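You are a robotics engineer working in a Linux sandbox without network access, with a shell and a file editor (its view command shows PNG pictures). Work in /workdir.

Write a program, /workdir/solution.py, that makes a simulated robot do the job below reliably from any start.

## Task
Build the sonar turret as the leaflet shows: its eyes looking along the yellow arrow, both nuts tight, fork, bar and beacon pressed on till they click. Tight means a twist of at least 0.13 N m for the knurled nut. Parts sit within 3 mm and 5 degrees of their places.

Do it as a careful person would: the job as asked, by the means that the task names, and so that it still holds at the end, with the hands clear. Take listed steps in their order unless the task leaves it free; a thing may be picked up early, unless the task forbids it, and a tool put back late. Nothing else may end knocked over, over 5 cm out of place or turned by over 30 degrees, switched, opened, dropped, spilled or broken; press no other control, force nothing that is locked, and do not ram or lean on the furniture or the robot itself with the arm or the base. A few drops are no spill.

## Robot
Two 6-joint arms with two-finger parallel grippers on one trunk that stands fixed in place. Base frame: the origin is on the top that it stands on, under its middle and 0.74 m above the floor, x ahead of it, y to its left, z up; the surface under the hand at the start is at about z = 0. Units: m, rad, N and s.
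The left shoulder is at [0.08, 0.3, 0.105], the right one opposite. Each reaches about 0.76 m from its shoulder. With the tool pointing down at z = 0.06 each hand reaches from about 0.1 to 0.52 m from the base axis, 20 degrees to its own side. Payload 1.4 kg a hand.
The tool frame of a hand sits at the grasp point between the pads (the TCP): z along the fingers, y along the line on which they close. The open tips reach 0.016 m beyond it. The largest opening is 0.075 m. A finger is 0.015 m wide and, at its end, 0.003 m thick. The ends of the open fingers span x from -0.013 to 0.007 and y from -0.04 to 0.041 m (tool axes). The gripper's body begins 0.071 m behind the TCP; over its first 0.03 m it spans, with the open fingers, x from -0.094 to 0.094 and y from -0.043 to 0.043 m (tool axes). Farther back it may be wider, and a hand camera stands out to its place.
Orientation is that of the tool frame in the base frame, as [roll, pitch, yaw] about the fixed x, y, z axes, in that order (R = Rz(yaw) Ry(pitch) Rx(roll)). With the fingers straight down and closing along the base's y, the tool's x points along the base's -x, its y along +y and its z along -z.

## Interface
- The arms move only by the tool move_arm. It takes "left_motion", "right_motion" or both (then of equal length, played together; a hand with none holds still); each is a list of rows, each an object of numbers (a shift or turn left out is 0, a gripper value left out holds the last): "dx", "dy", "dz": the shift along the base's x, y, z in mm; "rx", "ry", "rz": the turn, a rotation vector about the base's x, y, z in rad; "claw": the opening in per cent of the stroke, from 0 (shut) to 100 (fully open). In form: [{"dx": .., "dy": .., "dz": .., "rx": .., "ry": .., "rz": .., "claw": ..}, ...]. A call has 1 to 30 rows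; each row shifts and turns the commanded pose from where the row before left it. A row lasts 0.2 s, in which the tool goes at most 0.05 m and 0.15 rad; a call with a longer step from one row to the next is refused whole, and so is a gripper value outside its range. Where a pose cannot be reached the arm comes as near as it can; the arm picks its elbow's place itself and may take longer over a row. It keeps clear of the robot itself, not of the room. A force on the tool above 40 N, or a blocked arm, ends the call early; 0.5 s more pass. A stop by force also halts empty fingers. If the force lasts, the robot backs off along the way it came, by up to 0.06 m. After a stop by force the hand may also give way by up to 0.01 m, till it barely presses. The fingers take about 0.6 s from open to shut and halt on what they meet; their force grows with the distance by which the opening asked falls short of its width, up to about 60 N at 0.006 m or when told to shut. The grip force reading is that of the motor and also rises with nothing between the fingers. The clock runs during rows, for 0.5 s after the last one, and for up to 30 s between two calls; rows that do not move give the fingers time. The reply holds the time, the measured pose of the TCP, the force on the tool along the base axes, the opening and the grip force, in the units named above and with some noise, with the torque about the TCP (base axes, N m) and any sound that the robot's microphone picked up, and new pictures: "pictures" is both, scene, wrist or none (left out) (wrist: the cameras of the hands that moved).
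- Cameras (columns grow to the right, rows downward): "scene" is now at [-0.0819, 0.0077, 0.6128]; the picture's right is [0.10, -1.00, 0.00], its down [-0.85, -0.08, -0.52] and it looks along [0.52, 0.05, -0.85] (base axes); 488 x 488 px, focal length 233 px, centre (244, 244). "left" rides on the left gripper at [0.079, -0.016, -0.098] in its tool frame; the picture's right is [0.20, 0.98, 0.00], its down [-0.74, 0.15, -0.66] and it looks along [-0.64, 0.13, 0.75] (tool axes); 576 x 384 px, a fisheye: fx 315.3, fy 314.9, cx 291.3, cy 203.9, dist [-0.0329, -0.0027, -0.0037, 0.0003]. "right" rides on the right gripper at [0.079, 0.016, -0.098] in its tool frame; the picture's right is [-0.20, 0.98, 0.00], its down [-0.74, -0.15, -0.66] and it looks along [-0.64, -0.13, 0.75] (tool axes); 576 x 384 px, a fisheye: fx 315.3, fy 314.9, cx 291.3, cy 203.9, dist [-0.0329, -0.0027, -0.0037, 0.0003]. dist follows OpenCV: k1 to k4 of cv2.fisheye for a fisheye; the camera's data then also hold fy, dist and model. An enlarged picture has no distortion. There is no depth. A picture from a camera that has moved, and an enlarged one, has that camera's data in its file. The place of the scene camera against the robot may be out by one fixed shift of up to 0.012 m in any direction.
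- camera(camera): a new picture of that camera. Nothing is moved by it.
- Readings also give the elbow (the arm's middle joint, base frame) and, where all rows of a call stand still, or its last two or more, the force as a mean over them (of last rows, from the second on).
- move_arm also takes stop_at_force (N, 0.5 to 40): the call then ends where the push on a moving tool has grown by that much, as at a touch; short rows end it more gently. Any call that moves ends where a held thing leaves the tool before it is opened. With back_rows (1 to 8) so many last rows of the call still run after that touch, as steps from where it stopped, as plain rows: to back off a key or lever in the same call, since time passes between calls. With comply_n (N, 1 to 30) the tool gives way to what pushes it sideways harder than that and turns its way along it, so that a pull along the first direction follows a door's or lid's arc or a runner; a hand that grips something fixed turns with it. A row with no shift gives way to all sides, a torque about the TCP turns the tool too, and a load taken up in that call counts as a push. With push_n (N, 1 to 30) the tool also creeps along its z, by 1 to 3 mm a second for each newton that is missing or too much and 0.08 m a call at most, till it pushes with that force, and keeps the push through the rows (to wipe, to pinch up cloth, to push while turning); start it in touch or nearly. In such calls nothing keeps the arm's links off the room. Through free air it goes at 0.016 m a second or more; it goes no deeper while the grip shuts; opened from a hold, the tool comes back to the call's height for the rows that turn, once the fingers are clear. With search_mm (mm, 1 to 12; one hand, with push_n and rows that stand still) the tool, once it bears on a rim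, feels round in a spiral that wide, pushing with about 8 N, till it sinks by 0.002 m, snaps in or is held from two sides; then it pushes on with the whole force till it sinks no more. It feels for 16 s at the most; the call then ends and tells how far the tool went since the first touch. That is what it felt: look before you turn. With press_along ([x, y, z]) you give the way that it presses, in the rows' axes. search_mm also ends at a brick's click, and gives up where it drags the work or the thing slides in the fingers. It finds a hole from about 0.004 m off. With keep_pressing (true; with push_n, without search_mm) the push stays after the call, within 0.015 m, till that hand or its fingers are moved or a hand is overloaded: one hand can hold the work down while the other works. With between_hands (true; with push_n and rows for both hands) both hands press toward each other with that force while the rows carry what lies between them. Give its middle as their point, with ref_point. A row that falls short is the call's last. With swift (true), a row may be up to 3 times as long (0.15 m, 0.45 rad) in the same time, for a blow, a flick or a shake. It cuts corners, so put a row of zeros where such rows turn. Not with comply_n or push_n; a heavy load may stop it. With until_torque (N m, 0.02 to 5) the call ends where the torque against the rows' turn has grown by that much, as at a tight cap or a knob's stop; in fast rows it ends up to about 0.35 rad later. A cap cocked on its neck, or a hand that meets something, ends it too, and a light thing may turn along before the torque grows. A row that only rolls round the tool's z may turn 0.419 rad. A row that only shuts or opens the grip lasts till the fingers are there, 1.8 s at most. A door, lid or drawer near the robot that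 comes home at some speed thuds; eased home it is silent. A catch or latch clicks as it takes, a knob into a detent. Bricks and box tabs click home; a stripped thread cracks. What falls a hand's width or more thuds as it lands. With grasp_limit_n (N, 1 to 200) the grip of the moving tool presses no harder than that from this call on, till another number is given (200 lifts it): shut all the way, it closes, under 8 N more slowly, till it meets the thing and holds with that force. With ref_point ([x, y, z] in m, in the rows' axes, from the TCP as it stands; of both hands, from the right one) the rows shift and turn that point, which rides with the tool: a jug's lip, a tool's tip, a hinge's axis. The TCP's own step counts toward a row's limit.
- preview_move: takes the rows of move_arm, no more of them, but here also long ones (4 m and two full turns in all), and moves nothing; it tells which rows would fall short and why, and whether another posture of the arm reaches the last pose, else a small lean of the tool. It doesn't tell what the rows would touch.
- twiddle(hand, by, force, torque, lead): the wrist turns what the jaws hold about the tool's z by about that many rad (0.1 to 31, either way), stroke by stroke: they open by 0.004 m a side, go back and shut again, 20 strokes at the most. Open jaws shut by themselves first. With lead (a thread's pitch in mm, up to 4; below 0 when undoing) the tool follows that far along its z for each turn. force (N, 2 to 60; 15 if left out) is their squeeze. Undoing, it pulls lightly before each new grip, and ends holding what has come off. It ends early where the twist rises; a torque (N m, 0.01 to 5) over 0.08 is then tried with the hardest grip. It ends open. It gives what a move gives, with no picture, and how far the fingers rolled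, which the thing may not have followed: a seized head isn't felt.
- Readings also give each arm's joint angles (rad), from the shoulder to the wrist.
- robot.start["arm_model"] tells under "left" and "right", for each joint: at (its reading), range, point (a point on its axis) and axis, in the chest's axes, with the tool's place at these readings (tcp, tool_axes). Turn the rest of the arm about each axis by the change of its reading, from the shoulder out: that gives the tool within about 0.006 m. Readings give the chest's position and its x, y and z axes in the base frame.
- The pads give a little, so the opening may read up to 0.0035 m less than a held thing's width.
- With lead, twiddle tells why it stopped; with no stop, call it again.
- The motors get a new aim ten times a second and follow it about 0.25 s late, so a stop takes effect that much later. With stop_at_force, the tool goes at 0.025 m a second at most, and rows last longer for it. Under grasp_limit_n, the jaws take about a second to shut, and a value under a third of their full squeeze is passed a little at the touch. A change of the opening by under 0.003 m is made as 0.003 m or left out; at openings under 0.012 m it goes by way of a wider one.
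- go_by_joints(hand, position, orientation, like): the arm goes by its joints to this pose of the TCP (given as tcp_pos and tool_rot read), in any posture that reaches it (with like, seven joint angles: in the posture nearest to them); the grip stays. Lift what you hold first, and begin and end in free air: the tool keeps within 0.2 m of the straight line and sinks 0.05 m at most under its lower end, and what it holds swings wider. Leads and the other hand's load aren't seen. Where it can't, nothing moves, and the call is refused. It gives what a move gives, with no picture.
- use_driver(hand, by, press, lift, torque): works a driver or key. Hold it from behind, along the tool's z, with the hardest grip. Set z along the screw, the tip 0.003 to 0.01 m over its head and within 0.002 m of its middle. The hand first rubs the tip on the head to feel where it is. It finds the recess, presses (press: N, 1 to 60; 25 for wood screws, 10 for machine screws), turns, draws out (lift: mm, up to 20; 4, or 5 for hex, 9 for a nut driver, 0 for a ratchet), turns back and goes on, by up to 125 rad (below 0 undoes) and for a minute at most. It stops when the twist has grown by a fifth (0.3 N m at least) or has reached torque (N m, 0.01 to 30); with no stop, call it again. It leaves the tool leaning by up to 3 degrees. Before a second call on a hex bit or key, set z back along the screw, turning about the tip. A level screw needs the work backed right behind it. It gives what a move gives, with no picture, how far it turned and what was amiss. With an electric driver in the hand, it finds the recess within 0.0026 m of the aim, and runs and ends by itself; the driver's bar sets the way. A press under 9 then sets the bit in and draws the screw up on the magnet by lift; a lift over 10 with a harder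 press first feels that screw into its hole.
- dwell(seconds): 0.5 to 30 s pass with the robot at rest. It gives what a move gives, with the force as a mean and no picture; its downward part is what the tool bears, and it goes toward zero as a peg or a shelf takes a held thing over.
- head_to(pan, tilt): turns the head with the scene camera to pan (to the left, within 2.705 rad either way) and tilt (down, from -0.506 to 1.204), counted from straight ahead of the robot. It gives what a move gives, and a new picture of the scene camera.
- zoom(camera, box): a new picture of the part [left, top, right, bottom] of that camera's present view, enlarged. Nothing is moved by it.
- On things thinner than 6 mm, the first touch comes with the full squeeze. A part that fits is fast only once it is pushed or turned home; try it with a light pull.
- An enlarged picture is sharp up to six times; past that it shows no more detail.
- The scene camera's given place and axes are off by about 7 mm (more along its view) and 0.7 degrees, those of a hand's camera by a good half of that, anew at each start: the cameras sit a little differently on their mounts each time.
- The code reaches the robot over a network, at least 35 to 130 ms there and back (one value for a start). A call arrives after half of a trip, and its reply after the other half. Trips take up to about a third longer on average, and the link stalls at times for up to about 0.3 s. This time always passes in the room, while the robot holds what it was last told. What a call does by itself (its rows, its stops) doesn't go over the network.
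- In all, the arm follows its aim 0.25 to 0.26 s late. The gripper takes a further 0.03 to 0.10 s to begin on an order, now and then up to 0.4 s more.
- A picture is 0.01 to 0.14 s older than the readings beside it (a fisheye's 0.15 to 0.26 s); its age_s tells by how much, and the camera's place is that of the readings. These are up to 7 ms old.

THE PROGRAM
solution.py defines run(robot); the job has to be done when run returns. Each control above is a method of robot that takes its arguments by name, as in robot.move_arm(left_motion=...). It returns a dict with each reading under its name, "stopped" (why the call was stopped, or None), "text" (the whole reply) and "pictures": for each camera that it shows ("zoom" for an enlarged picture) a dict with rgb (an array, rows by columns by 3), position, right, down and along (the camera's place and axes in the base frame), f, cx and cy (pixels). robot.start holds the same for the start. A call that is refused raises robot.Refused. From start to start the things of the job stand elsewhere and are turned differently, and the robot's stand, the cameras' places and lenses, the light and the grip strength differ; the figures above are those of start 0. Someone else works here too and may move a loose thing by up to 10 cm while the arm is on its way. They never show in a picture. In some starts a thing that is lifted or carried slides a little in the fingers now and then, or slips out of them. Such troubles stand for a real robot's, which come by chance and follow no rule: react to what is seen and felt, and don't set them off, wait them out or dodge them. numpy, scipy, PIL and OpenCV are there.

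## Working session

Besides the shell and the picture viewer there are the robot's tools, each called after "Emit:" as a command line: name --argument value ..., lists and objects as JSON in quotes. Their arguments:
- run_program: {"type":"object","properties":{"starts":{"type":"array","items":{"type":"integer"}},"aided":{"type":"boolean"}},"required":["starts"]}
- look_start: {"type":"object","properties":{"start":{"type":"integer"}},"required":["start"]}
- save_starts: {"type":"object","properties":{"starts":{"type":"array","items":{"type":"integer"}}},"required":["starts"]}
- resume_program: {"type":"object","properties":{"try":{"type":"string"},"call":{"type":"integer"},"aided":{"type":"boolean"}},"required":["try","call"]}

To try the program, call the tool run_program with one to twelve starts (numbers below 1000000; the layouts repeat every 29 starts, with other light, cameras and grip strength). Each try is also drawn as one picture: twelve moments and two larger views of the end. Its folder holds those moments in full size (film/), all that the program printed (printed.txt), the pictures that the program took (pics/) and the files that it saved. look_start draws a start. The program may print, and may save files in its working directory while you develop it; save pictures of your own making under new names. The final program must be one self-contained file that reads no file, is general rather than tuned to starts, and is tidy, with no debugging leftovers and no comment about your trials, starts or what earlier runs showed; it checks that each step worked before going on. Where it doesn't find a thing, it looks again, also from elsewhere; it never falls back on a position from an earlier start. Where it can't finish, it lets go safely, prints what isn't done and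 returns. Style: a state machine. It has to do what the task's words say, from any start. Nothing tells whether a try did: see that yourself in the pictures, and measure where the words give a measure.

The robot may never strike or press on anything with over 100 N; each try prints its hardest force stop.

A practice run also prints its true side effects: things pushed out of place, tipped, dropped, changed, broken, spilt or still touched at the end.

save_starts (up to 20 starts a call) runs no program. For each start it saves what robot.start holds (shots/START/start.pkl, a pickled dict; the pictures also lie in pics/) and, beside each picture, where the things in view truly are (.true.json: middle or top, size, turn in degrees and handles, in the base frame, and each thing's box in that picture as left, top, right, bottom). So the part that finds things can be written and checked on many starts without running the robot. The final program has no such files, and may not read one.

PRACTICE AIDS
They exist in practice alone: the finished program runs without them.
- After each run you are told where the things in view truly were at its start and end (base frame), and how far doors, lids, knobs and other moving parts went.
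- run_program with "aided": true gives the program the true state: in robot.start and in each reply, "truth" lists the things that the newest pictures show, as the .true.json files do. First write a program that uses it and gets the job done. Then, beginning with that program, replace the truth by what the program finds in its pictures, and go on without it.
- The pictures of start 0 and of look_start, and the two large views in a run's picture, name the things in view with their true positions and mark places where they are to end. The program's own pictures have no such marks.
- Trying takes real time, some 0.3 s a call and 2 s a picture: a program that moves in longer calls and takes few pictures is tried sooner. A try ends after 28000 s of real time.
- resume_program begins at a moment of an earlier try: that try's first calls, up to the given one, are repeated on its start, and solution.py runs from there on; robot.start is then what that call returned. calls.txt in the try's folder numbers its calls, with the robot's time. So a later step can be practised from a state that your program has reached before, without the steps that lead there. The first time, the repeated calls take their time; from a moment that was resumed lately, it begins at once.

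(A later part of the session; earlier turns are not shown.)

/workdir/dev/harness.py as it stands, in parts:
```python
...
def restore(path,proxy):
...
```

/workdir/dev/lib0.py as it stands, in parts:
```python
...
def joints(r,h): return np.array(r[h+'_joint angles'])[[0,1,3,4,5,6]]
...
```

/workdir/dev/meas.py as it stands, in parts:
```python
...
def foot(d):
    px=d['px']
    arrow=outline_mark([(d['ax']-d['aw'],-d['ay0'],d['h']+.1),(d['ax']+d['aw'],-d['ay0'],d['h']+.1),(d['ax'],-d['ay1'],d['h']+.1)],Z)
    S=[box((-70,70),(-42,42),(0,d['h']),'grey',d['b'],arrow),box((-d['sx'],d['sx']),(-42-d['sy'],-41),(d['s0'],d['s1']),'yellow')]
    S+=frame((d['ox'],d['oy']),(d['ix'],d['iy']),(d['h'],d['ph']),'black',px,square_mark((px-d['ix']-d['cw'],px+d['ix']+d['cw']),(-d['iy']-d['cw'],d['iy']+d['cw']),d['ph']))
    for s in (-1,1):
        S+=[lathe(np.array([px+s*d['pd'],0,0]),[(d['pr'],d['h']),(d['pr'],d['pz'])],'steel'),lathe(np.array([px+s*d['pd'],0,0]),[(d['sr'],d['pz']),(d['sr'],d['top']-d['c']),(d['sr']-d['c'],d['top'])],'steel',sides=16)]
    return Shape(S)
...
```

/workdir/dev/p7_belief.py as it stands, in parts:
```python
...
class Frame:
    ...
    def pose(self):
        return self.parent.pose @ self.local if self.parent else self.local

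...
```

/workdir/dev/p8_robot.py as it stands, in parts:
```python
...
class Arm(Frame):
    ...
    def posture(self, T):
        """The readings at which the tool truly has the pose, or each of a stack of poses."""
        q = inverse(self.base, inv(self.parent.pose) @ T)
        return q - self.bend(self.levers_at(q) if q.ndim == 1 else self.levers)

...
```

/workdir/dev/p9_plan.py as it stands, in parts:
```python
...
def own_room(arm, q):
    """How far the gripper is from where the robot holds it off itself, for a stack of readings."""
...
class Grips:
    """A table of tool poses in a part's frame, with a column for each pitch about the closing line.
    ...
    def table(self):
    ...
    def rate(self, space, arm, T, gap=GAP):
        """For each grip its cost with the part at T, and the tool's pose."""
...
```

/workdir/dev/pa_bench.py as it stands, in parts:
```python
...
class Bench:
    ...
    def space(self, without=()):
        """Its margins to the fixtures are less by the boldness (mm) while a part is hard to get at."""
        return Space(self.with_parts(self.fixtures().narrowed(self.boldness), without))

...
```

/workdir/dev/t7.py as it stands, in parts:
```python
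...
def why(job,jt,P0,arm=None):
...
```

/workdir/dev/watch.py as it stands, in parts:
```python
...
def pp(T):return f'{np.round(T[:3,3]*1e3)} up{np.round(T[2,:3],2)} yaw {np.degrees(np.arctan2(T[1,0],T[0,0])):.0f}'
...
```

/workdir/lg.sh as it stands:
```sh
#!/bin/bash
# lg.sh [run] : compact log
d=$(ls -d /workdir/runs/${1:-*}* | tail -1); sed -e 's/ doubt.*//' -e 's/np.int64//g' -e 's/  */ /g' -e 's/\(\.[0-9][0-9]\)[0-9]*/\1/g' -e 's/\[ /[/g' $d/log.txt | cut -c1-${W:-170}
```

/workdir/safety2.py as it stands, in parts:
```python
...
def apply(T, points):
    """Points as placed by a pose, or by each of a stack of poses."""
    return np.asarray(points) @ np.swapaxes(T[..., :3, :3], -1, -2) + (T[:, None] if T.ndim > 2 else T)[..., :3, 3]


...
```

```bash
cd /workdir; W=150 ./lg.sh 066_start152 | grep -v 'see \|twist' | grep 'find\|== \|identify\|plan ' | awk -F'[][]' '$2<=520' | head -90
```

```text
[0] == wake the servo t=0 cpu=0
[11] find foot [333. 286. 14.] up[0. 0. 1.] yaw 10
[11] find servo [275. 509. 10.] up[0. -1. -0.01] yaw 34
[11] find plate [298. 405. 24.] up[0.01 0.04 1. ] yaw 90
[11] find nut [343. 201. 11.] up[0.07 0.03 1. ] yaw -1
[11] find nut NOT FOUND
[11] find fork [108. 201. 7.] up[0.02 0.98 0.22] yaw 73
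[11] find sensor [137. 276. 13.] up[0.04 1. 0.02] yaw -13
[11] find bar [399. 406. 11.] up[0. -0.01 1. ] yaw 89
[11] find beacon [123. 38. 11.] up[-0.02 0.99 -0.1 ] yaw -155
[11] find nut NOT FOUND
[11] == measure the servo t=9 cpu=4
[34] == search the servo t=40 cpu=7
[42] find servo [275. 509. 10.] up[0. -1. -0.01] yaw 34
[42] find plate [298. 405. 24.] up[0.01 0.04 1. ] yaw 90
[42] find nut [343. 201. 11.] up[0.07 0.03 1. ] yaw -1
[42] find nut NOT FOUND
[42] find fork [108. 201. 7.] up[0.02 0.98 0.22] yaw 73
[42] find sensor [137. 276. 13.] up[0.04 1. 0.02] yaw -13
[42] find bar [399. 406. 11.] up[0. -0.01 1. ] yaw 89
[42] find beacon [123. 38. 11.] up[-0.02 0.99 -0.1 ] yaw -155
[42] find nut NOT FOUND
[44] find nut NOT FOUND
[44] find nut NOT FOUND
[46] find nut NOT FOUND
[46] find nut NOT FOUND
[48] find nut NOT FOUND
[48] find nut NOT FOUND
[50] find nut NOT FOUND
[50] find nut NOT FOUND
[52] find nut [131. 407. 0.] up[-0.01 0.04 1. ] yaw 2
[52] == settle the servo t=56 cpu=12
[55] identify foot True [333. 286. 14.] up[0.01 -0.02 1. ] yaw 11
[71] identify foot True [292. 271. 14.] up[0.02 -0.01 1. ] yaw 15
[71] == settle the servo t=80 cpu=14
[71] == fetch the servo t=80 cpu=15
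[71] plan 6.50 left (9, 39) toolz [0.22 -0.32 -0.92] stops 108
[74] identify servo True [276. 509. 11.] up[0.01 -1. -0. ] yaw 35
[80] == deliver the servo t=94 cpu=17
[90] identify servo True [203. 40. 12.] up[0.02 -0.02 1. ] yaw -119
[90] == fetch the servo t=112 cpu=19
[90] plan 0.05 left (0, 0) toolz [-0.02 -0.01 -1. ] stops 0
[95] find servo [203. 40. 11.] up[0.01 -0.02 1. ] yaw -119
[96] identify servo True [203. 40. 12.] up[0.06 -0.02 1. ] yaw -119
[103] == deliver the servo t=130 cpu=21
[106] == insert the servo t=136 cpu=22
[116] == fasten the servo t=154 cpu=23
[118] == fetch the plate t=154 cpu=23
[118] plan 0.07 left (1, 0) toolz [-0.04 0.01 -1. ] stops 0
[121] identify plate True [298. 405. 23.] up[-0.01 0. 1. ] yaw 91
[128] == deliver the plate t=166 cpu=24
[131] == insert the plate t=170 cpu=24
[140] == fasten the plate t=187 cpu=25
[142] == fetch the first nut t=187 cpu=26
[142] plan 0.34 left (2, 47) toolz [0.2 0.03 -0.98] stops 0
[145] identify nut True [342. 202. 11.] up[0.02 0. 1. ] yaw -1
[151] == deliver the first nut t=199 cpu=28
[154] == insert the first nut t=202 cpu=28
[162] == fasten the first nut t=215 cpu=29
[287] == fetch the second nut t=456 cpu=34
[287] plan 0.54 left (2, 0) toolz [-0.01 0.04 -1. ] stops 0
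[290] identify nut True [128. 407. 0.] up[-0.01 0.01 1. ] yaw 2
[296] == deliver the second nut t=469 cpu=35
[299] == insert the second nut t=472 cpu=36
[308] == fasten the second nut t=486 cpu=37
[428] == fetch the fork t=723 cpu=41
[428] plan 0.80 left (0, 40) toolz [-0.28 0.1 -0.95] stops 0
[431] identify fork True [107. 201. 7.] up[0.01 0.99 0.17] yaw 75
[431] == fetch the fork t=728 cpu=42
[431] plan 1.24 left (2, 40) toolz [-0.34 0.1 -0.94] stops 0
[433] identify fork True [108. 201. 7.] up[0.01 0.99 0.15] yaw 75
[440] == deliver the fork t=737 cpu=43
[441] == put_back the fork t=737 cpu=43
[449] find fork [213. 458. 21.] up[0. 1. -0.1] yaw 46
[450] identify fork True [212. 458. 22.] up[0. 1. -0.09] yaw 45
[450] == fetch the sensor t=748 cpu=44
[450] plan inf left (0, 0) toolz [0.23 0.97 -0.02] stops 108
[450] == dislodge the sensor t=748 cpu=45
[452] identify sensor True [137. 276. 12.] up[0.02 1. 0.09] yaw -12
[452] == fetch the sensor t=755 cpu=46
[452] plan inf left (0, 0) toolz [0.22 0.97 -0.09] stops 108
[452] == dislodge the sensor t=755 cpu=47
[452] == fetch the sensor t=755 cpu=48
[452] plan inf left (0, 0) toolz [0.22 0.97 -0.09] stops 108
[452] == dislodge the sensor t=755 cpu=49
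[452] == fetch the sensor t=755 cpu=51
[452] plan inf left (0, 0) toolz [0.22 0.97 -0.09] stops 108
[452] == dislodge the sensor t=755 cpu=52
[452] == recover the sensor t=755 cpu=53
[454] == fetch the fork t=765 cpu=53
```

```bash
cd /workdir; W=150 ./lg.sh 066_start65 | grep -v 'see \|twist' | grep 'find\|== \|identify\|plan \|shove\|PRINT' | awk -F'[][]' '$2<=30 || $2>=380' | head -90; cat dev/p5_kin.py | head -30
```

```text
[0] == wake the servo t=0 cpu=0
[11] find foot [306. 293. 14.] up[-0. 0.01 1. ] yaw 10
[11] find servo [250. 517. 10.] up[0. -1. 0.] yaw 34
[11] find plate [272. 412. 24.] up[0.01 0.05 1. ] yaw 90
[11] find nut [316. 208. 11.] up[0.07 0.03 1. ] yaw -1
[11] find nut NOT FOUND
[11] find fork [81. 209. 8.] up[0.01 1. -0.01] yaw 76
[11] find sensor [111. 283. 13.] up[0.04 1. 0.02] yaw -13
[11] find bar [373. 412. 11.] up[0.01 -0.02 1. ] yaw 89
[11] find beacon [96. 46. 11.] up[-0.25 0.96 -0.11] yaw -154
[11] find nut NOT FOUND
[11] == measure the servo t=9 cpu=5
[435] PRINT the second nut withstood 0.33 N m
[437] == fetch the fork t=729 cpu=43
[437] plan inf left (0, 0) toolz [-0.97 0.24 0.01] stops 36
[437] == dislodge the fork t=729 cpu=44
[439] identify fork True [81. 209. 7.] up[-0. 0.99 0.12] yaw 75
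[439] == fetch the fork t=733 cpu=44
[439] plan inf left (0, 0) toolz [-0.96 0.26 -0.12] stops 36
[439] == dislodge the fork t=733 cpu=45
[457] identify fork True [91. 185. -10.] up[-0.08 0.99 0.13] yaw 75
[457] == fetch the sensor t=770 cpu=53
[457] plan inf left (0, 0) toolz [0.23 0.97 -0.02] stops 108
[457] == dislodge the sensor t=770 cpu=54
[460] identify sensor True [111. 283. 13.] up[0.02 1. 0.08] yaw -13
[460] == fetch the sensor t=781 cpu=55
[460] plan inf left (0, 0) toolz [0.22 0.97 -0.08] stops 108
[460] == dislodge the sensor t=781 cpu=56
[460] == fetch the sensor t=781 cpu=57
[460] plan inf left (0, 0) toolz [0.22 0.97 -0.08] stops 108
[460] == dislodge the sensor t=781 cpu=59
[460] == fetch the sensor t=781 cpu=60
[460] plan inf left (0, 0) toolz [0.22 0.97 -0.08] stops 108
[460] == dislodge the sensor t=781 cpu=61
[463] identify sensor True [110. 285. 13.] up[-0.03 1. 0.03] yaw -11
[463] shove sensor [0. -19.5 0. 0. 0. 0. ] toolz [-0.43 0.25 -0.87]
[469] identify sensor True [109. 268. 13.] up[-0.02 1. 0.02] yaw -21
[469] == fetch the sensor t=799 cpu=63
[469] plan inf left (0, 0) toolz [0.36 0.93 -0.02] stops 108
[469] == dislodge the sensor t=799 cpu=64
[469] PRINT dislodge: there is no way to take the sensor
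[469] == recover the sensor t=799 cpu=66
[471] == fetch the fork t=805 cpu=66
[471] plan inf left (0, 0) toolz [-0.96 0.24 -0.13] stops 36
[471] == dislodge the fork t=805 cpu=67
[471] PRINT dislodge: there is no way to take the fork
[471] == recover the fork t=805 cpu=69
[472] == search the fork t=808 cpu=69
[481] find fork [80. 208. 10.] up[0. 1. 0.02] yaw 76
[481] find sensor [110. 267. 13.] up[0.04 1. 0.04] yaw -22
[481] find bar [373. 412. 11.] up[0.01 -0.02 1. ] yaw 89
[481] find beacon [96. 46. 11.] up[-0.25 0.96 -0.11] yaw -154
[481] == fetch the fork t=814 cpu=70
[481] plan inf left (0, 0) toolz [-0.97 0.24 -0.02] stops 36
[481] == dislodge the fork t=814 cpu=71
[483] identify fork True [80. 209. 8.] up[-0. 0.99 0.12] yaw 75
[483] == fetch the fork t=820 cpu=71
[483] plan inf left (0, 0) toolz [-0.96 0.26 -0.12] stops 36
[483] == dislodge the fork t=820 cpu=72
[487] find fork NOT FOUND
[487] find fork NOT FOUND
[487] identify fork False [80. 209. 8.] up[-0. 0.99 0.12] yaw 75
[487] == fetch the sensor t=834 cpu=78
[487] plan inf left (0, 0) toolz [0.38 0.92 -0.04] stops 108
[487] == dislodge the sensor t=834 cpu=79
[490] identify sensor True [110. 267. 13.] up[0.02 1. 0.09] yaw -22
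[490] == fetch the sensor t=847 cpu=80
[490] plan inf left (0, 0) toolz [0.37 0.92 -0.09] stops 108
[490] == dislodge the sensor t=847 cpu=81
[490] PRINT dislodge: there is no way to take the sensor
[490] == recover the sensor t=847 cpu=82
[492] == search the fork t=852 cpu=83
[501] find fork [81. 209. 7.] up[0.01 0.99 0.12] yaw 75
[501] find sensor [110. 267. 13.] up[0.04 1. 0.04] yaw -22
[501] find bar [373. 412. 11.] up[0.01 -0.02 1. ] yaw 89
[501] find beacon [96. 46. 11.] up[-0.25 0.96 -0.11] yaw -154
[501] == fetch the fork t=855 cpu=84
[501] plan inf left (0, 0) toolz [-0.96 0.26 -0.12] stops 36
[501] == dislodge the fork t=855 cpu=85
[503] identify fork True [81. 209. 7.] up[-0. 0.99 0.12] yaw 75
[503] == fetch the fork t=862 cpu=85
[503] plan inf left (0, 0) toolz [-0.96 0.26 -0.12] stops 36
[503] == dislodge the fork t=862 cpu=86
[507] find fork NOT FOUND
[507] find fork NOT FOUND
[507] identify fork False [81. 209. 7.] up[-0. 0.99 0.12] yaw 75
[507] == fetch the sensor t=875 cpu=92
[507] plan inf left (0, 0) toolz [0.38 0.92 -0.04] stops 108
[507] == dislodge the sensor t=875 cpu=94
[510] identify sensor True [110. 267. 12.] up[0.02 1. 0.09] yaw -22
from p1_geom import *


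# ---------------------------------------------------------------- the arms' linkage
# Joints: swivel, shoulder, elbow, wrist pitch, wrist yaw, roll; at zero the upper arm
# stands upright and the rest points ahead. Postures and poses may come in stacks.

LINKS = np.array([(0, 0, 0), (0.02, 0, 0), (0, 0, 0.264), (0.245, 0, 0.06), (0.074, 0, 0), (0, 0, 0)])
AXES = np.array([Z, Y, Y, Y, Z, X])
TOOL = pose(np.array([Z, Y, -X]), (0.1664, 0, -0.044))
LOWEST = np.array([-2.58, -1.536, -1.536, -1.536, -1.536, -2.059])
HIGHEST = np.array([2.58, 2.059, 1.483, 1.536, 1.536, 2.059])
BASES = {'left': np.array([0.06, 0.3, 0.105]), 'right': np.array([0.06, -0.3, 0.105])}


def joint_frames(base, q):
    """The frame after each joint, and last the tool's."""
    frames = [shift(base)]
    for link, axis, angle in zip(LINKS, AXES, np.moveaxis(q, -1, 0)[..., None, None]):
        spin = np.pad(np.cross(np.eye(3), axis), (0, 1))
        frames.append(frames[-1] @ (shift(link) + np.sin(angle) * spin + (1 - np.cos(angle)) * spin @ spin))
    return np.array(frames[1:] + [frames[-1] @ TOOL])


def forward(base, q):
    return joint_frames(base, q)[-1]


def inverse(base, T):
    """Joint angles for a tool pose; not-a-number where it is too far."""
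```

```bash
cd /workdir; ls runs/066_start65 | head -50; ls runs/066_start152 | grep ck_; cat dev/t7.py; cat dev/t11.py
```

```text
calls.txt
ck_034_servo.pkl
ck_117_plate.pkl
ck_143_nut.pkl
ck_291_nut.pkl
ck_437_fork.pkl
ck_460_sensor.pkl
ck_472_fork.pkl
ck_490_sensor.pkl
ck_501_fork.pkl
ck_510_sensor.pkl
ck_521_fork.pkl
ck_530_sensor.pkl
ck_541_fork.pkl
ck_550_sensor.pkl
ck_561_fork.pkl
film
film.png
fits
log.txt
motion.txt
pics
printed.txt
solution.py
survey011.jpg
survey042.jpg
survey481.jpg
survey501.jpg
survey521.jpg
survey541.jpg
survey561.jpg
ck_034_servo.pkl
ck_118_plate.pkl
ck_142_nut.pkl
ck_287_nut.pkl
ck_428_fork.pkl
ck_452_sensor.pkl
"""why is there no grip? args: ck, part index, x y z, up, yaw"""
import sys,os;sys.path.insert(0,'/workdir/dev');os.chdir('/tmp')
from watch import *
def why(job,jt,P0,arm=None):
    arm=arm or job.left;space=job.space([jt.part]);B=inv(job.board)
    poses,widths,c0=jt.grips.table
    T=(jt.grips.variants(P0)[:,None,None]@poses)
    ok=np.broadcast_to(np.isfinite(c0),T.shape[:3]);W=np.broadcast_to(widths,T.shape[:3])[ok];idx=np.argwhere(ok);T=T[ok]
    m=(T[:,2,2]<-.2)&(np.abs(T[:,2,1])<.7);T,W,idx=T[m],W[m],idx[m]
    q=arm.posture(T);m=np.minimum(leeway(q),leeway(arm.posture(shifted(T,.015*Z))))>0.04;T,W,idx,q=T[m],W[m],idx[m],q[m]
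    tips=gripper_points(T,TIPS,W,GAP);tc=np.minimum(space.tight.clearances(tips),space.tight.clearances(tips+12*MM*way_up(T)[:,None]))
    P=gripper_points(T,BODY,W,GAP);cl=space.near.clearances(P);room=space.body_room(arm,q,W,GAP)[0]
    print('middle in board',apply(B,apply(P0,jt.part.shape.centre))*1e3,'reachable',len(T),'tips ok',(tc.min(1)>.3e-3).sum(),'body ok',(room>2e-3).sum(),'both',((tc.min(1)>.3e-3)&(room>2e-3)).sum())
    for k in np.argsort(-np.minimum(tc.min(1),room-2e-3))[:10]:
        i=cl[k].argmin();j=tc[k].argmin()
        print(idx[k],'z',T[k,:3,2],'q',q[k],f'tips {tc[k,j]*1e3:.1f}',np.round(apply(B,tips[k,j])*1e3),f'body {room[k]*1e3:.0f} {cl[k,i]*1e3:.0f}',np.round(BODY[i,:3]*1e3),np.round(apply(B,P[k,i])*1e3))
def lying(kind,p,up,yaw):
    R=rot(swing(np.array(up,float),Z));R=rot((yaw*DEG-np.arctan2(R[1,0],R[0,0]))*Z)@R
    return pose(R,np.array(p)*MM)
if __name__=='__main__':
    job=restore('/workdir/runs/059_start28/ck_034*',None);job.foot.lose();print(pp(job.board),job.stand.pose[:3,3])
    why(job,job.joints[0],lying(0,(624,148,3),(0,1,0),151))
    job=restore('/workdir/runs/059_start51/ck_262*',None);print(pp(job.board),job.stand.pose[:3,3])
    why(job,job.joints[3],pose(rot(np.pi*X),at(640,147,11)*MM))
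from t7 import *
job=restore('/workdir/runs/065_start152/ck_488*',None)
jt=job.joints[5];part=jt.part;print(pp(part.pose),part.middle,pp(job.foot.pose),job.stand.pose[:3,3])
part.put(job.room,job.ground.narrowed(2).rest(part.shape,part.pose),spreads(1,1));T=part.pose
F0=job.foot.pose
def trial(F):
  job.foot.put(job.room,F,spreads(1,1));out=[]
  for b in (0,2,4):
    job.boldness=b;space=job.space([part])
    placing = jt.grips.rate(space, job.left, jt.place(jt.release), GAP / 2)[0]
    plan=Plan(jt.grips, space, {job.left: placing, job.right: placing + np.inf},T)
    c,arm,a,e=plan.shove(job.space(),T)
    out.append(f'{c:.0f}'+(f' {arm.side[0]} {np.round(difference(e,a)[:3]*1e3)} z{a[:3,2]} q{arm.posture(a)}' if arm else ''))
    if c<35:break
  print(pp(F),out,flush=True)
for x,y,yaw in eval(sys.argv[1]):trial(pose(rot(yaw*DEG*Z),at(x,y,14)*MM))
```

Emit:
look_start --start 65

```text
clock: 0.0
left_tcp_pos: [0.3974, 0.297, 0.1266]
left_tool_rot: [-3.138, -0.025, 3.142]
left_contact_force: [-0.1, -0.1, -0.5]
left_ft_torque: [0.03, 0.07, -0.01]
left_grip_width: 0.075
left_grip_force: 0.0
left_joint angles: [0.007, 0.456, 0.0, 1.262, 1.449, 1.567, 0.007]
left_elbow: [0.1959, 0.2989, 0.3419]
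right_tcp_pos: [0.3988, -0.2971, 0.1281]
right_tool_rot: [3.14, -0.017, 3.14]
right_contact_force: [1.4, -1.1, -0.2]
right_ft_torque: [0.02, 0.0, 0.0]
right_grip_width: 0.075
right_grip_force: 0.0
right_joint angles: [0.005, 0.454, 0.0, 1.255, 1.449, 1.569, 0.007]
right_elbow: [0.196, -0.2989, 0.3419]
chest position: [0.0002, 0.0001, 0.105]
chest axes: [[1.0, 0.0, 0.0], [0.0, 1.0, 0.0], [0.0, 0.0, 1.0]]
head pan, tilt: [0.749, 1.133]
pictures: runs/067_start65/pics/000_scene.png, runs/067_start65/pics/000_right.png, runs/067_start65/pics/000_left.png
```

View /workdir/runs/066_start65/survey011.jpg

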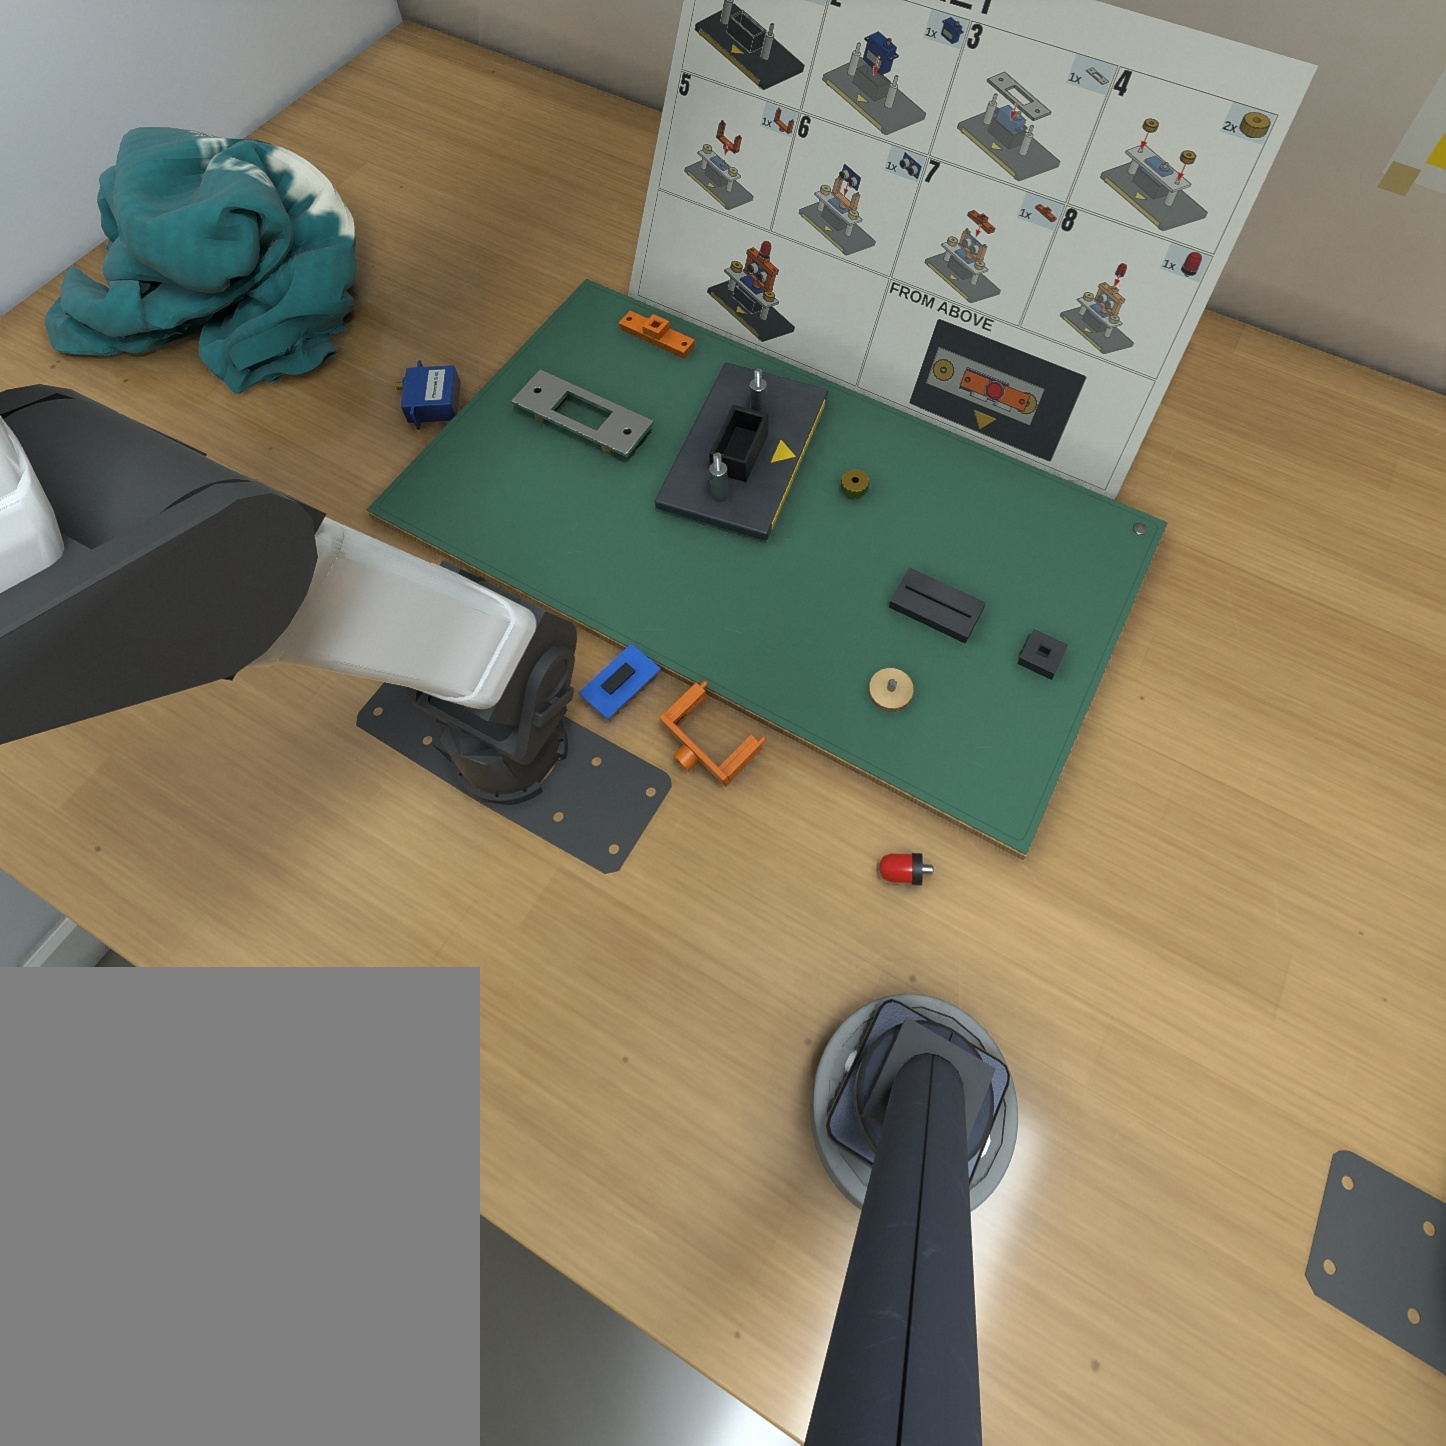

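View /workdir/runs/067_start65/pics/000_scene.png

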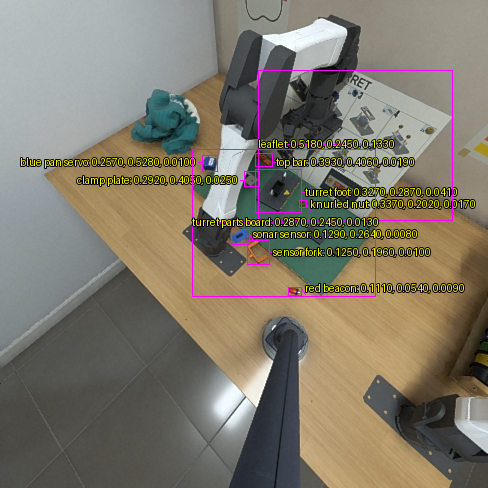

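```bash
cd /workdir/dev; cat > t12.py <<'E'
from t7 import *
job=restore(sys.argv[1],None)
jt=job.joints[5];part=jt.part;print(pp(part.pose),'middle',apply(inv(job.stand.pose),part.middle),pp(job.foot.pose),job.stand.pose[:3,3])
print('fork',apply(inv(job.stand.pose),job.joints[4].part.middle))
T=part.pose
for b in (0,4):
  job.boldness=b;space=job.space([part])
  for x in (0,8,14,18,21):
    g=Grips('sensor',[(Z,at(x,0,13.5),27,(4,2),0)],[Y],40)
    for arm in job.arms:
        c,tools=g.rate(space,arm,T);c=c+g.table[2]
        k=np.unravel_index(c.argmin(),c.shape)
        if np.isfinite(c[k]):
            q=arm.posture(tools[k]);print(b,x,arm.side,round(c[k],1),k,tools[k][:3,2],q,'own',own_room(arm,q[None]))
        else: print(b,x,arm.side,'inf')
jt.grips=Grips('sensor',[(Z,at(18,0,13.5),27,(4,2),0)],[Y],40)
why(job,jt,T);why(job,jt,T,job.right)
E
OMP_NUM_THREADS=1 python t12.py '/workdir/runs/066_start152/ck_452*'
```

```text
[137. 276.  12.] up[0.02 1.   0.09] yaw -12 middle [0.13 0.26 0.01] [292. 271.  13.] up[0.01 0.   1.  ] yaw 14 [ 0.01 -0.   -0.  ]
fork [0.22 0.44 0.02]
0 0 left inf
0 0 right inf
0 8 left inf
0 8 right inf
0 14 left inf
0 14 right inf
0 18 left inf
0 18 right inf
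0 21 left inf
0 21 right inf
4 0 left inf
4 0 right inf
4 8 left inf
4 8 right inf
4 14 left inf
4 14 right inf
4 18 left inf
4 18 right inf
4 21 left inf
4 21 right inf
middle in board [ -18.47 -158.84    8.78] reachable 26 tips ok 4 body ok 0 both 0
[ 0  3 27] z [-0.38 -0.   -0.93] q [-0.26 -0.    0.82  1.14 -0.08 -0.03] tips -1.4 [ -35. -128.   10.] body -33 -33 [-67.   3. -40.] [-21. -55.  37.]
[ 0  1 27] z [-0.38 -0.   -0.93] q [-0.26 -0.    0.83  1.13 -0.08 -0.03] tips -3.3 [ -35. -129.    8.] body -35 -35 [-67.   3. -40.] [-21. -55.  35.]
[ 0  3 26] z [-0.25 -0.03 -0.97] q [-0.26 -0.16  0.89  1.1  -0.08 -0.04] tips -2.5 [ -35. -131.    8.] body -35 -35 [ 72.  18. -95.] [ -52. -176.  135.]
[ 0  1 26] z [-0.25 -0.03 -0.97] q [-0.26 -0.16  0.9   1.09 -0.08 -0.04] tips -2.3 [ -35. -129.    9.] body -37 -37 [ 72.  18. -95.] [ -52. -177.  133.]
[ 0  3 25] z [-0.13 -0.06 -0.99] q [-0.26 -0.33  0.95  1.07 -0.07 -0.05] tips -1.8 [ -35. -131.    9.] body -44 -44 [ 58.  18. -95.] [ -52. -179.  126.]
[ 0  3 28] z [-0.49  0.03 -0.87] q [-0.26  0.15  0.76  1.19 -0.08 -0.02] tips -2.5 [ -35. -129.    9.] body -45 -45 [-97.  26. -49.] [-35. -18.  17.]
[ 0  1 25] z [-0.13 -0.06 -0.99] q [-0.26 -0.32  0.96  1.06 -0.07 -0.05] tips -3.8 [ -35. -131.    7.] body -46 -46 [ 58.  18. -95.] [ -52. -179.  124.]
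[ 0  1 28] z [-0.49  0.03 -0.87] q [-0.26  0.15  0.76  1.18 -0.08 -0.02] tips -4.2 [ -35. -130.    7.] body -47 -47 [-85.   4. -49.] [-16. -33.  23.]
[ 0  3 24] z [-0.   -0.09 -1.  ] q [-0.26 -0.5   1.02  1.05 -0.07 -0.06] tips -1.1 [ -35. -131.   10.] body -53 -53 [ 87.  25. -94.] [ -67. -220.  117.]
[ 0  1 24] z [-0.   -0.09 -1.  ] q [-0.26 -0.5   1.02  1.04 -0.07 -0.06] tips -3.1 [ -35. -131.    8.] body -55 -55 [ 87.  25. -94.] [ -67. -220.  115.]Traceback (most recent call last):
  File "/workdir/dev/t12.py", line 17, in <module>
    why(job,jt,T);why(job,jt,T,job.right)
                  ~~~^^^^^^^^^^^^^^^^^^^^
  File "/workdir/dev/t7.py", line 12, in why
    P=gripper_points(T,BODY,W,GAP);cl=space.near.clearances(P);room=space.body_room(arm,q,W,GAP)[0]
                                                                    ~~~~~~~~~~~~~~~^^^^^^^^^^^^^
  File "/workdir/dev/p9_plan.py", line 88, in body_room
    (spine[:, :, None] + GIRTH).reshape(len(q), -1, 3)]
    ~~~~~~~~~~~~~~~~~~~~~~~~~~~~~~~~~~~^^^^^^^^^^^^^^^
ValueError: cannot reshape array of size 0 into shape (0,newaxis,3)
```

```bash
cd /workdir/dev; cat > t12.py <<'E'
from t7 import *
np.set_printoptions(precision=3,suppress=True)
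for ck in sys.argv[1:]:
  job=restore(ck,None)
  jt=job.joints[5];part=jt.part;S=inv(job.stand.pose);print(ck,'middle',apply(S,part.middle),'foot',pp(S@job.foot.pose),'stand',pp(job.stand.pose))
  print('fork',apply(S,job.joints[4].part.middle))
  T=part.pose
  low=[p for p in job.parts[:5]]
  for b in (0,4):
    job.boldness=b;space=job.space([part,job.joints[4].part]+low)
    for x in (0,7,11,15):
      g=Grips('sensor',[(Z,at(x,0,13.5),27,(4,2),0)],[Y],40)
      for arm in job.arms[:1]:
        c,tools=g.rate(space,arm,T);c=c+g.table[2]
        k=np.unravel_index(c.argmin(),c.shape)
        if np.isfinite(c[k]):
            q=arm.posture(tools[k]);print(b,x,arm.side,round(c[k],1),k,tools[k][:3,2],q,'own',own_room(arm,q[None]))
        else: print(b,x,arm.side,'inf')
    f=job.joints[4]
    for name,sp in (('free',job.space([f.part]+low)),('turret',job.space([f.part]))):
      c,tools=f.grips.rate(sp,job.left,f.part.pose);c=c+f.grips.table[2];k=np.unravel_index(c.argmin(),c.shape);print('fork',b,name,c[k],k,tools[k][:3,2])
E
OMP_NUM_THREADS=1 python t12.py '/workdir/runs/066_start152/ck_428*' '/workdir/runs/066_start65/ck_437*' '/workdir/runs/066_start123/ck_*fork*' '/workdir/runs/066_start65/ck_034*'; ls ../runs/066_start123 | grep ck_
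```

```text
/workdir/runs/066_start152/ck_428* middle [0.128 0.263 0.009] foot [285. 272.  14.] up[0. 0. 1.] yaw 14 stand [ 6. -0. -0.] up[ 0. -0.  1.] yaw -0
fork [0.124 0.194 0.012]
0 0 left inf
0 7 left inf
0 11 left inf
0 15 left inf
fork 0 free 0.797094642834618 (np.int64(0), np.int64(40)) [-0.281  0.1   -0.955]
fork 0 turret 0.797094642834618 (np.int64(0), np.int64(40)) [-0.281  0.1   -0.955]
4 0 left inf
4 7 left inf
4 11 left inf
4 15 left inf
fork 4 free 0.6083152912929539 (np.int64(3), np.int64(41)) [-0.398  0.134 -0.908]
fork 4 turret 0.7455912382417527 (np.int64(0), np.int64(40)) [-0.281  0.1   -0.955]
/workdir/runs/066_start65/ck_437* middle [0.128 0.263 0.009] foot [284. 269.  14.] up[-0.  0.  1.] yaw 14 stand [-19.   6.  -0.] up[0. 0. 1.] yaw 0
fork [0.123 0.196 0.008]
0 0 left inf
0 7 left inf
0 11 left inf
0 15 left inf
fork 0 free 2.056795088603504 (np.int64(7), np.int64(39)) [-0.376  0.1   -0.921]
fork 0 turret inf (np.int64(0), np.int64(0)) [-0.971  0.238  0.007]
4 0 left inf
4 7 left inf
4 11 left inf
4 15 left inf
fork 4 free 0.9906163881777988 (np.int64(6), np.int64(39)) [-0.376  0.1   -0.921]
fork 4 turret inf (np.int64(0), np.int64(0)) [-0.971  0.238  0.007]
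/workdir/runs/066_start123/ck_*fork* middle [0.129 0.263 0.008] foot [283. 272.  13.] up[0. 0. 1.] yaw 12 stand [-5.  2. -0.] up[0. 0. 1.] yaw 0
fork [0.35  0.168 0.017]
0 0 left inf
0 7 left inf
0 11 left inf
0 15 left inf
fork 0 free 0.4372783273574543 (np.int64(2), np.int64(11)) [ 0.197 -0.001 -0.98 ]
fork 0 turret 0.4372783273574543 (np.int64(2), np.int64(11)) [ 0.197 -0.001 -0.98 ]
4 0 left inf
4 7 left inf
4 11 left inf
4 15 left inf
fork 4 free 0.3110597601078141 (np.int64(2), np.int64(12)) [ 0.068 -0.    -0.998]
fork 4 turret 0.3110597601078141 (np.int64(2), np.int64(12)) [ 0.068 -0.    -0.998]
/workdir/runs/066_start65/ck_034* middle [0.129 0.262 0.008] foot [328. 284.  14.] up[-0.   -0.01  1.  ] yaw 10 stand [-20.   7.   0.] up[0. 0. 1.] yaw 0
fork [0.124 0.196 0.008]
0 0 left inf
0 7 left inf
0 11 left inf
0 15 left inf
fork 0 free 2.0435095559537055 (np.int64(6), np.int64(39)) [-0.376  0.1   -0.921]
fork 0 turret 2.0435095559537055 (np.int64(6), np.int64(39)) [-0.376  0.1   -0.921]
4 0 left inf
4 7 left inf
4 11 left inf
4 15 left inf
fork 4 free 0.955711923382463 (np.int64(4), np.int64(39)) [-0.376  0.1   -0.921]
fork 4 turret 0.955711923382463 (np.int64(4), np.int64(39)) [-0.376  0.1   -0.921]
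ck_035_servo.pkl
ck_118_plate.pkl
ck_143_nut.pkl
ck_297_nut.pkl
ck_444_fork.pkl
ck_465_sensor.pkl
ck_484_fork.pkl
ck_518_sensor.pkl
```

```bash
cd /workdir/dev; cat pa_bench.py
```

```text
from p9_plan import *


# ---------------------------------------------------------------- the workplace, and looking at it

NAMES = ('foot', 'servo', 'plate', 'nut', 'nut', 'fork', 'sensor', 'bar', 'beacon')
FOUND, CLEAR = 0.5, 0.66

# Round the board, as outlines and heights: the walls, the spools and the sloping leaflet.
KEEP_OUT = [(grid(xs, ys, (0,)), height) for xs, ys, height in (
    ((-0.9, 0.9), (0.32, 0.6), 1.0), ((-0.9, -0.585), (-0.45, 0.6), 1.0), ((0.63, 0.9), (-0.45, 0.6), 1.0),
    ((0.54, 0.65), (-0.45, 0.32), 0.15),
    *(((-0.21, 0.21), (0.135 + h / 2, 0.33), h + 0.01) for h in np.arange(0, 0.27, 0.01)))]
SHIRT = at(-0.5, -0.015)
WORK_AREA, DESK = ((-0.36, 0.36), (-0.27, 0.17)), ((-0.52, 0.48), (-0.36, 0.28))


class Bench:
    def __init__(self, robot):
        self.link, self.belief = Link(robot), Belief()
        self.room = Frame(self.belief, None, np.eye(4), spreads(0, 0))
        self.stand = Frame(self.belief, self.room, np.eye(4), spreads((15, 15, 1), (0.2, 0.2, 0.8)))
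        self.left, self.right = self.arms = [Arm(self.belief, self.stand, self.link, side) for side in BASES]
        self.parts = [Part(self.belief, name) for name in NAMES]
        self.foot = self.parts[0]
        self.board = self.ground = self.scene = self.overlook = None
        self.area, self.boldness = WORK_AREA, 0

    def bodies(self, without=()):
        """What may hide a part."""
        bodies = [(part.shape, part.pose) for part in self.parts if part.known and part not in without]
        return bodies + [(shape, shift(-1.5 * MM * Z) @ self.board) for shape in (BOARD, HOLDERS, RISERS)]

    def with_parts(self, terrain, without=()):
        terrain = terrain.copy()
        for part in self.parts:
            if part.known and part.parent not in self.arms and part not in without:
                terrain.stamp(part.shape, part.pose)
        return terrain

    def fixtures(self):
        """What the arms have to keep off, the parts aside."""
        terrain, shirt = self.ground.copy(), apply(self.board, SHIRT)
        for outline, height in KEEP_OUT:
            terrain.block(apply(self.board, outline), height)
        wanted_there = any(part.known and norm(part.middle - shirt) < 0.22 for part in self.parts)
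        for radius, height in [(0.07, 0.09)] if wanted_there else [(0.16, 0.07), (0.125, 0.135)]:
            terrain.block(shirt + radius * circle(Z, 16), height)
        for base in BASES.values():
            terrain.block(apply(self.stand.pose, base + grid((-0.04, 0.04), (-0.102, 0.102), (0,))), 0.008)
            terrain.block(apply(self.stand.pose, base + 0.052 * circle(Z, 12)), 0.17)
        terrain.block(apply(self.stand.pose, 0.06 * circle(Z, 12)), 0.04)
        terrain.block(apply(self.stand.pose, 0.032 * circle(Z, 12)), 1.0)
        return terrain

    def space(self, without=()):
        """Its margins to the fixtures are less by the boldness (mm) while a part is hard to get at."""
        return Space(self.with_parts(self.fixtures().narrowed(self.boldness), without))

    # -------- with the scene camera

    def aim_head(self):
        """Turns the head to the board and finds it. The board's level defines the room."""
        board, scale = outline_board(View(self.link.robot.start['pictures']['scene']))
        toward = [np.arctan2(board[1, 3], board[0, 3] + 0.13)] if 0.5 < scale < 1.3 else []
        for pan in toward + [0.0, 0.5, -0.5]:
            view = View(self.link('head_to', pan=float(pan), tilt=1.0)['pictures']['scene'])
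            board, scale = outline_board(view)
            if not 0.85 < scale < 1.15:
                continue
            self.scene = view, board
            view = self.overview()
            board, share = level_on_board(view)
            if share > 0.4:
                area = Terrain()
                area.block(apply(board, grid(*WORK_AREA, (0,))), 1)
                self.board, self.overlook, self.ground = board, view.T, Terrain(usable=area.heights > 0)
                for shape in (BOARD, HOLDERS, RISERS):
                    self.ground.stamp(shape, board)
                return view
        raise Trouble('the parts board is not to be seen')

    def overview(self):
        view, board = self.scene
        boxes = tile_boxes(view, apply(board, grid(*self.area, (0,))))
        tiles = [self.link('zoom', camera='scene', box=box)['pictures']['zoom'] for box in boxes]
        return View(stitch(tiles), self.overlook)

    def may_lie_at(self, point):
        x, y, _ = apply(inv(self.board), point)
        return self.area[0][0] - 0.06 < x < self.area[0][1] + 0.06 and -0.4 < y < (0.15 if abs(x) < 0.24 else 0.3)

    def find(self, view, parts, doubt, hidden=(), ground=None):
        """Looks in a view for parts that are lost or may have moved. Gives those that it finds."""
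        known = [(part.shape, part.pose) for part in self.parts if part.known and part not in parts]
        known += [(HOLDERS, self.board), *hidden]
        found = []
        for name, T, _ in detect(view, [part.name for part in parts], ground or self.ground, known, self.may_lie_at):
            middle = apply(T, SHAPES[name].centre)
            part = min((part for part in parts if part.name == name and part not in found),
                       key=lambda part: norm(part.middle - middle) if part.known else 0.02)
            if any(other.parent is part for other in self.parts):
                T = min((T @ twin for twin in part.kind.twins), key=lambda T: part.kind.turn_from(T, part.pose))
            if not part.known or norm(part.middle - middle) > 8 * MM:
                part.put(self.room, T, doubt)
            found.append(part)
        return found

    def survey(self, view):
        """Brings the places of the foot and of all loose parts up to date."""
        foot = self.foot
        if not foot.known or colour_agreement(foot.kind, view, foot.pose, self.bodies([foot])) < 0.45:
            self.find(view, [foot], spreads(1.5, 3))
        self.find(view, [part for part in self.parts[1:] if part.parent in (None, self.room)], spreads(2, 4))
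        if lost := [part for part in self.parts[1:] if not part.parent]:
            self.find(view, lost, spreads(4, 10), ground=self.with_parts(self.ground))

    # -------- with a hand's camera

    def match(self, arm, view, thing, extra=0.0, starts=None):
        """Fits a part or the fingers to a hand's view, near where they are believed to be."""
        view.T = arm.camera.pose
        others = self.bodies([thing]) + ([] if thing is arm.fingers else [(arm.fingers.shape, arm.pose)])
        doubt = self.belief.doubt(arm.camera, thing) + extra
        per_mm = view.f * MM / norm(thing.middle - view.T[:3, 3])
        reach = min(3 * np.sqrt(np.linalg.eigvalsh(doubt[:3, :3])[-1]) + MM, 0.05)
        blur = np.sqrt(np.linalg.eigvalsh(doubt[3:, 3:])[-1]) * thing.shape.radius
        first = int(np.clip(per_mm * (0.6 + blur / MM), 4, 14))
        reaches = [r for r in (first, 9, 6) if r <= first] + [4, 3, 2]
        ray = thing.middle - view.T[:3, 3]
        depths = int(40 * np.sqrt(ray @ doubt[:3, :3] @ ray) / (ray @ ray))
        best = Fit(thing.pose, 0.0, None, None)
        for way, start in itertools.product((reach, 1.5 * MM), [thing.pose] if starts is None else starts):
            if way < reach and best.share > CLEAR:
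                break
            poses = [shifted(start, 0.06 * k * ray) for k in range(-depths, depths + 1)]
            for _, T in slide(view, thing.shape, poses, others, way / MM * per_mm, max(1, round(per_mm / 2)))[:3]:
                result = fit(thing.shape, T, view, others, reaches, 4 * doubt + spreads(0.3, 0.5), start)
                best = max(best, result, key=lambda result: result.share)
        return best

    def accept(self, arm, thing, result):
        """Takes a fit into the belief. If it is far from what was believed, the thing has moved."""
        depth = (thing.middle - arm.camera.middle) * (0.002 + 0.15 * MM / thing.shape.radius)
        noise = result.noise + spreads(0.1, 0.25) + block_diag(np.outer(depth, depth), np.zeros((3, 3)))
        if thing is not arm.fingers and thing.kind.is_round:
            noise[3:, 3:] += np.outer(result.pose[:3, 2], result.pose[:3, 2])
        pivot = shift(thing.pivot)
        if thing is not arm.fingers:
            thing.loosen(spreads(0.1, 0.15))
        error = difference(result.pose @ pivot, thing.pose @ pivot) + result.rest
        surprise = error @ np.linalg.solve(self.belief.doubt(arm.camera, thing) + noise, error)
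        if surprise > 12 and thing is not arm.fingers:
            all_round = 5 if surprise > 40 else 0.5
            thing.loosen(np.outer(error, error) * surprise / 12 + spreads(all_round, all_round))
        self.belief.measure(arm.camera, thing, result.pose, noise, result.rest)

    def sight(self, arm, view, thing, extra=0.0):
        result = self.match(arm, view, thing, extra)
        if result.share > FOUND:
            self.accept(arm, thing, result)
        return result.share > FOUND

    def picture(self, arm, things, margin=6 * MM):
        margin += 2 * max(np.sqrt(np.diag(self.belief.doubt(arm.camera, thing))[:3].max()) for thing in things)
        return arm.camera.view(np.vstack([apply(thing.pose, thing.shape.vertices) for thing in things]), margin)

    def look(self, arm, things):
        """One picture of the things; tells for each whether it is where it is believed to be."""
        view = self.picture(arm, things)
        return [self.sight(arm, view, thing) for thing in things]

    def identify(self, arm, part):
        """Looks at a loose part, which may lie otherwise than believed. Tells whether it was found."""
        for widely in (False, True):
            if widely:
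                part.lose()
                if not self.look_round(arm, [part], part.middle):
                    return False
            view = self.picture(arm, [part], 10 * MM)
            result = self.match(arm, view, part, spreads(1.5, 4), [part.pose @ twin for twin in part.kind.twins])
            if result.share > (FOUND if widely else CLEAR):
                if part.kind.turn_from(result.pose, part.pose) > 15 * DEG:
                    part.put(self.room, result.pose, spreads(4, 10))
                self.accept(arm, part, result)
                self.touch_down(part)
                part.examined = True
                return True
        part.lose()
        return False

    def touch_down(self, part):
        """A part whose middle is off the board touches the desk; that tells how the arm errs in height."""
        lowest = apply(part.pose, part.shape.vertices)[:, 2].min()
        round_it = self.ground.clearances(part.middle * (1, 1, 0) + 6 * MM * circle(Z, 8))
        if abs(lowest) < 15 * MM and round_it.min() > -MM:
            self.belief.measure(self.room, part, shifted(part.pose, -lowest * Z), spreads((500, 500, 1.2), 500))

    def look_round(self, arm, parts, point):
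        """Looks for lost parts in a wide picture round a point. Gives those that it finds."""
        view, fingers = arm.camera.view(point[None], 0.2), [(arm.fingers.shape, arm.pose)]
        return (self.find(view, parts, spreads((5, 5, 2), 8), fingers)
                or self.find(view, parts, spreads(5, 10), fingers, self.with_parts(self.ground)))

    def look_turned(self, arm, part):
        """Looks for a part that has slid, swung between the pads or turned on its seat. Tells whether it was seen."""
        axis, point = (arm.pose[:3, 1], apply(arm.pose, 0.01 * Z)) if part.parent is arm else (Z, part.middle)
        view, T = self.picture(arm, [part], 15 * MM), part.pose
        for angles in (range(-90, 91, 15), range(-8, 9, 4)):
            result = self.match(arm, view, part, spreads(3, 6), [turn(a * DEG * axis, point) @ T for a in angles])
            T = result.pose
        if result.share > CLEAR:
            part.put(part.parent, T, spreads(2, 5))
            self.accept(arm, part, result)
        return result.share > CLEAR

    def vantages(self, arm, space, point, distance, offsets=((0, 0),)):
        """Costs and postures from which a hand's camera sees the point, at offsets from the tool's axis."""
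        attitudes = [rot(yaw * Z) @ rot(pitch * Y) @ DOWN
                     for yaw, pitch in grid(range(0, 360, 30), (15, 0, -20, -40)) * DEG]
        tools = np.array([pose(R, point - R @ (*offset, distance)) for offset in offsets for R in attitudes])
        costs = space.costs(arm, shifted(tools, -0.015 * Z), STROKE, 0.015)
        costs += 20 * np.repeat(norm(offsets), len(attitudes))
        sight_lines = point + (apply(tools, arm.camera.local[None, :3, 3]) - point) * np.linspace(0.2, 1, 12)[:, None]
        usable = np.isfinite(costs) & (tools[:, 2, 3] > point[2] + 0.06)
        usable &= space.terrain.clearances(sight_lines).min(1) > 0
        return costs[usable], arm.posture(tools[usable])

    def load(self, arm, sweep=False):
        """Points of the fingertips, with sweep at any opening, and of what they hold, in the tool's frame."""
        held = [apply(part.local, part.shape.skin[::7]) for part in self.parts if part.parent is arm]
        widths = [arm.width] if held or not sweep else np.linspace(0, STROKE, 6)
        return np.vstack([*gripper_points(np.array([np.eye(4)] * len(widths)), TIPS[::5], widths, 0), *held])

    def rise(self, arm, space, least=0.0):
        """Goes up till it is clear of what is near."""
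        arm.glide(space.hover(arm, arm.pose, self.load(arm, True), least), 3 * MM, 0.012, 1)

    def travel(self, arm, space, goal):
        self.rise(arm, space)
        arm.follow(space.path(arm, goal, self.load(arm)))
        for part in self.parts:
            if part.parent is arm:
                part.loosen(spreads(0.7, 1))

    def approach(self, arm, space, T, least=HOVER, opening=None):
        """Goes to a free place over a pose. The opening is set where nothing is between the fingers."""
        if opening is not None:
            self.rise(arm, space)
            if space.close.clearances(apply(arm.pose, self.load(arm, True))).min() < 0:
                self.park(arm)
            arm.open(opening)
        self.travel(arm, space, arm.posture(space.hover(arm, T, self.load(arm), least)))

    def park(self, arm):
        if not arm.is_at(PARKED):
            self.travel(arm, self.space(), PARKED)

    def calibrate(self, arm, mark):
        """Finds where a hand's camera sits, from its fingers, and how the arm errs, from views of a part."""
        space, visited, sightings = self.space(), [], 0
        for distance, width in ((0.13, STROKE), (0.1, 0.035), (0.1, 0.06), (0.09, None), (0.12, None), (0.1, None)):
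            costs, postures = self.vantages(arm, space, mark.middle, distance)
            if not len(costs) or sightings == 4:
                continue
            novelty = np.min([norm((postures - q) * (1, 1, 1, 2, 1, 1)) for q in visited] or [0], 0)
            self.travel(arm, space, postures[(costs - np.minimum(novelty, 1.5)).argmin()])
            visited.append(arm.q)
            if width:
                arm.open(width)
                tips = arm.fingers.shape.vertices[arm.fingers.shape.vertices[:, 2] > -0.01]
                self.sight(arm, arm.camera.view(apply(arm.pose, tips), 0.01), arm.fingers)
            else:
                arm.move([{}])
            sightings += self.look(arm, [mark])[0]
        return sightings > 1


def tile_boxes(view, corners):
    """Boxes for enlarged pictures that together cover an area of the scene camera's view."""
    outline = cv2.convexHull(view.project(corners).astype(np.float32))
    side = view.size[0] * view.f / 1050
    low, high = np.maximum(outline.min((0, 1)), 0), np.minimum(outline.max((0, 1)), view.size)
    counts = np.minimum(np.ceil((high - low) / (side - 2)), (view.size - 2) // (side - 2)).astype(int)
    first = np.clip((low + high - counts * (side - 2)) / 2, 0, view.size - counts * (side - 2) - 2)
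    boxes = []
    for corner in first + grid(*map(range, counts)) * (side - 2):
        square = cv2.convexHull((corner + side * grid((0, 1), (0, 1))).astype(np.float32))
        if cv2.intersectConvexConvex(outline, square)[0] > 30:
            boxes.append([*corner.tolist(), *(corner + side).tolist()])
    return boxes
```

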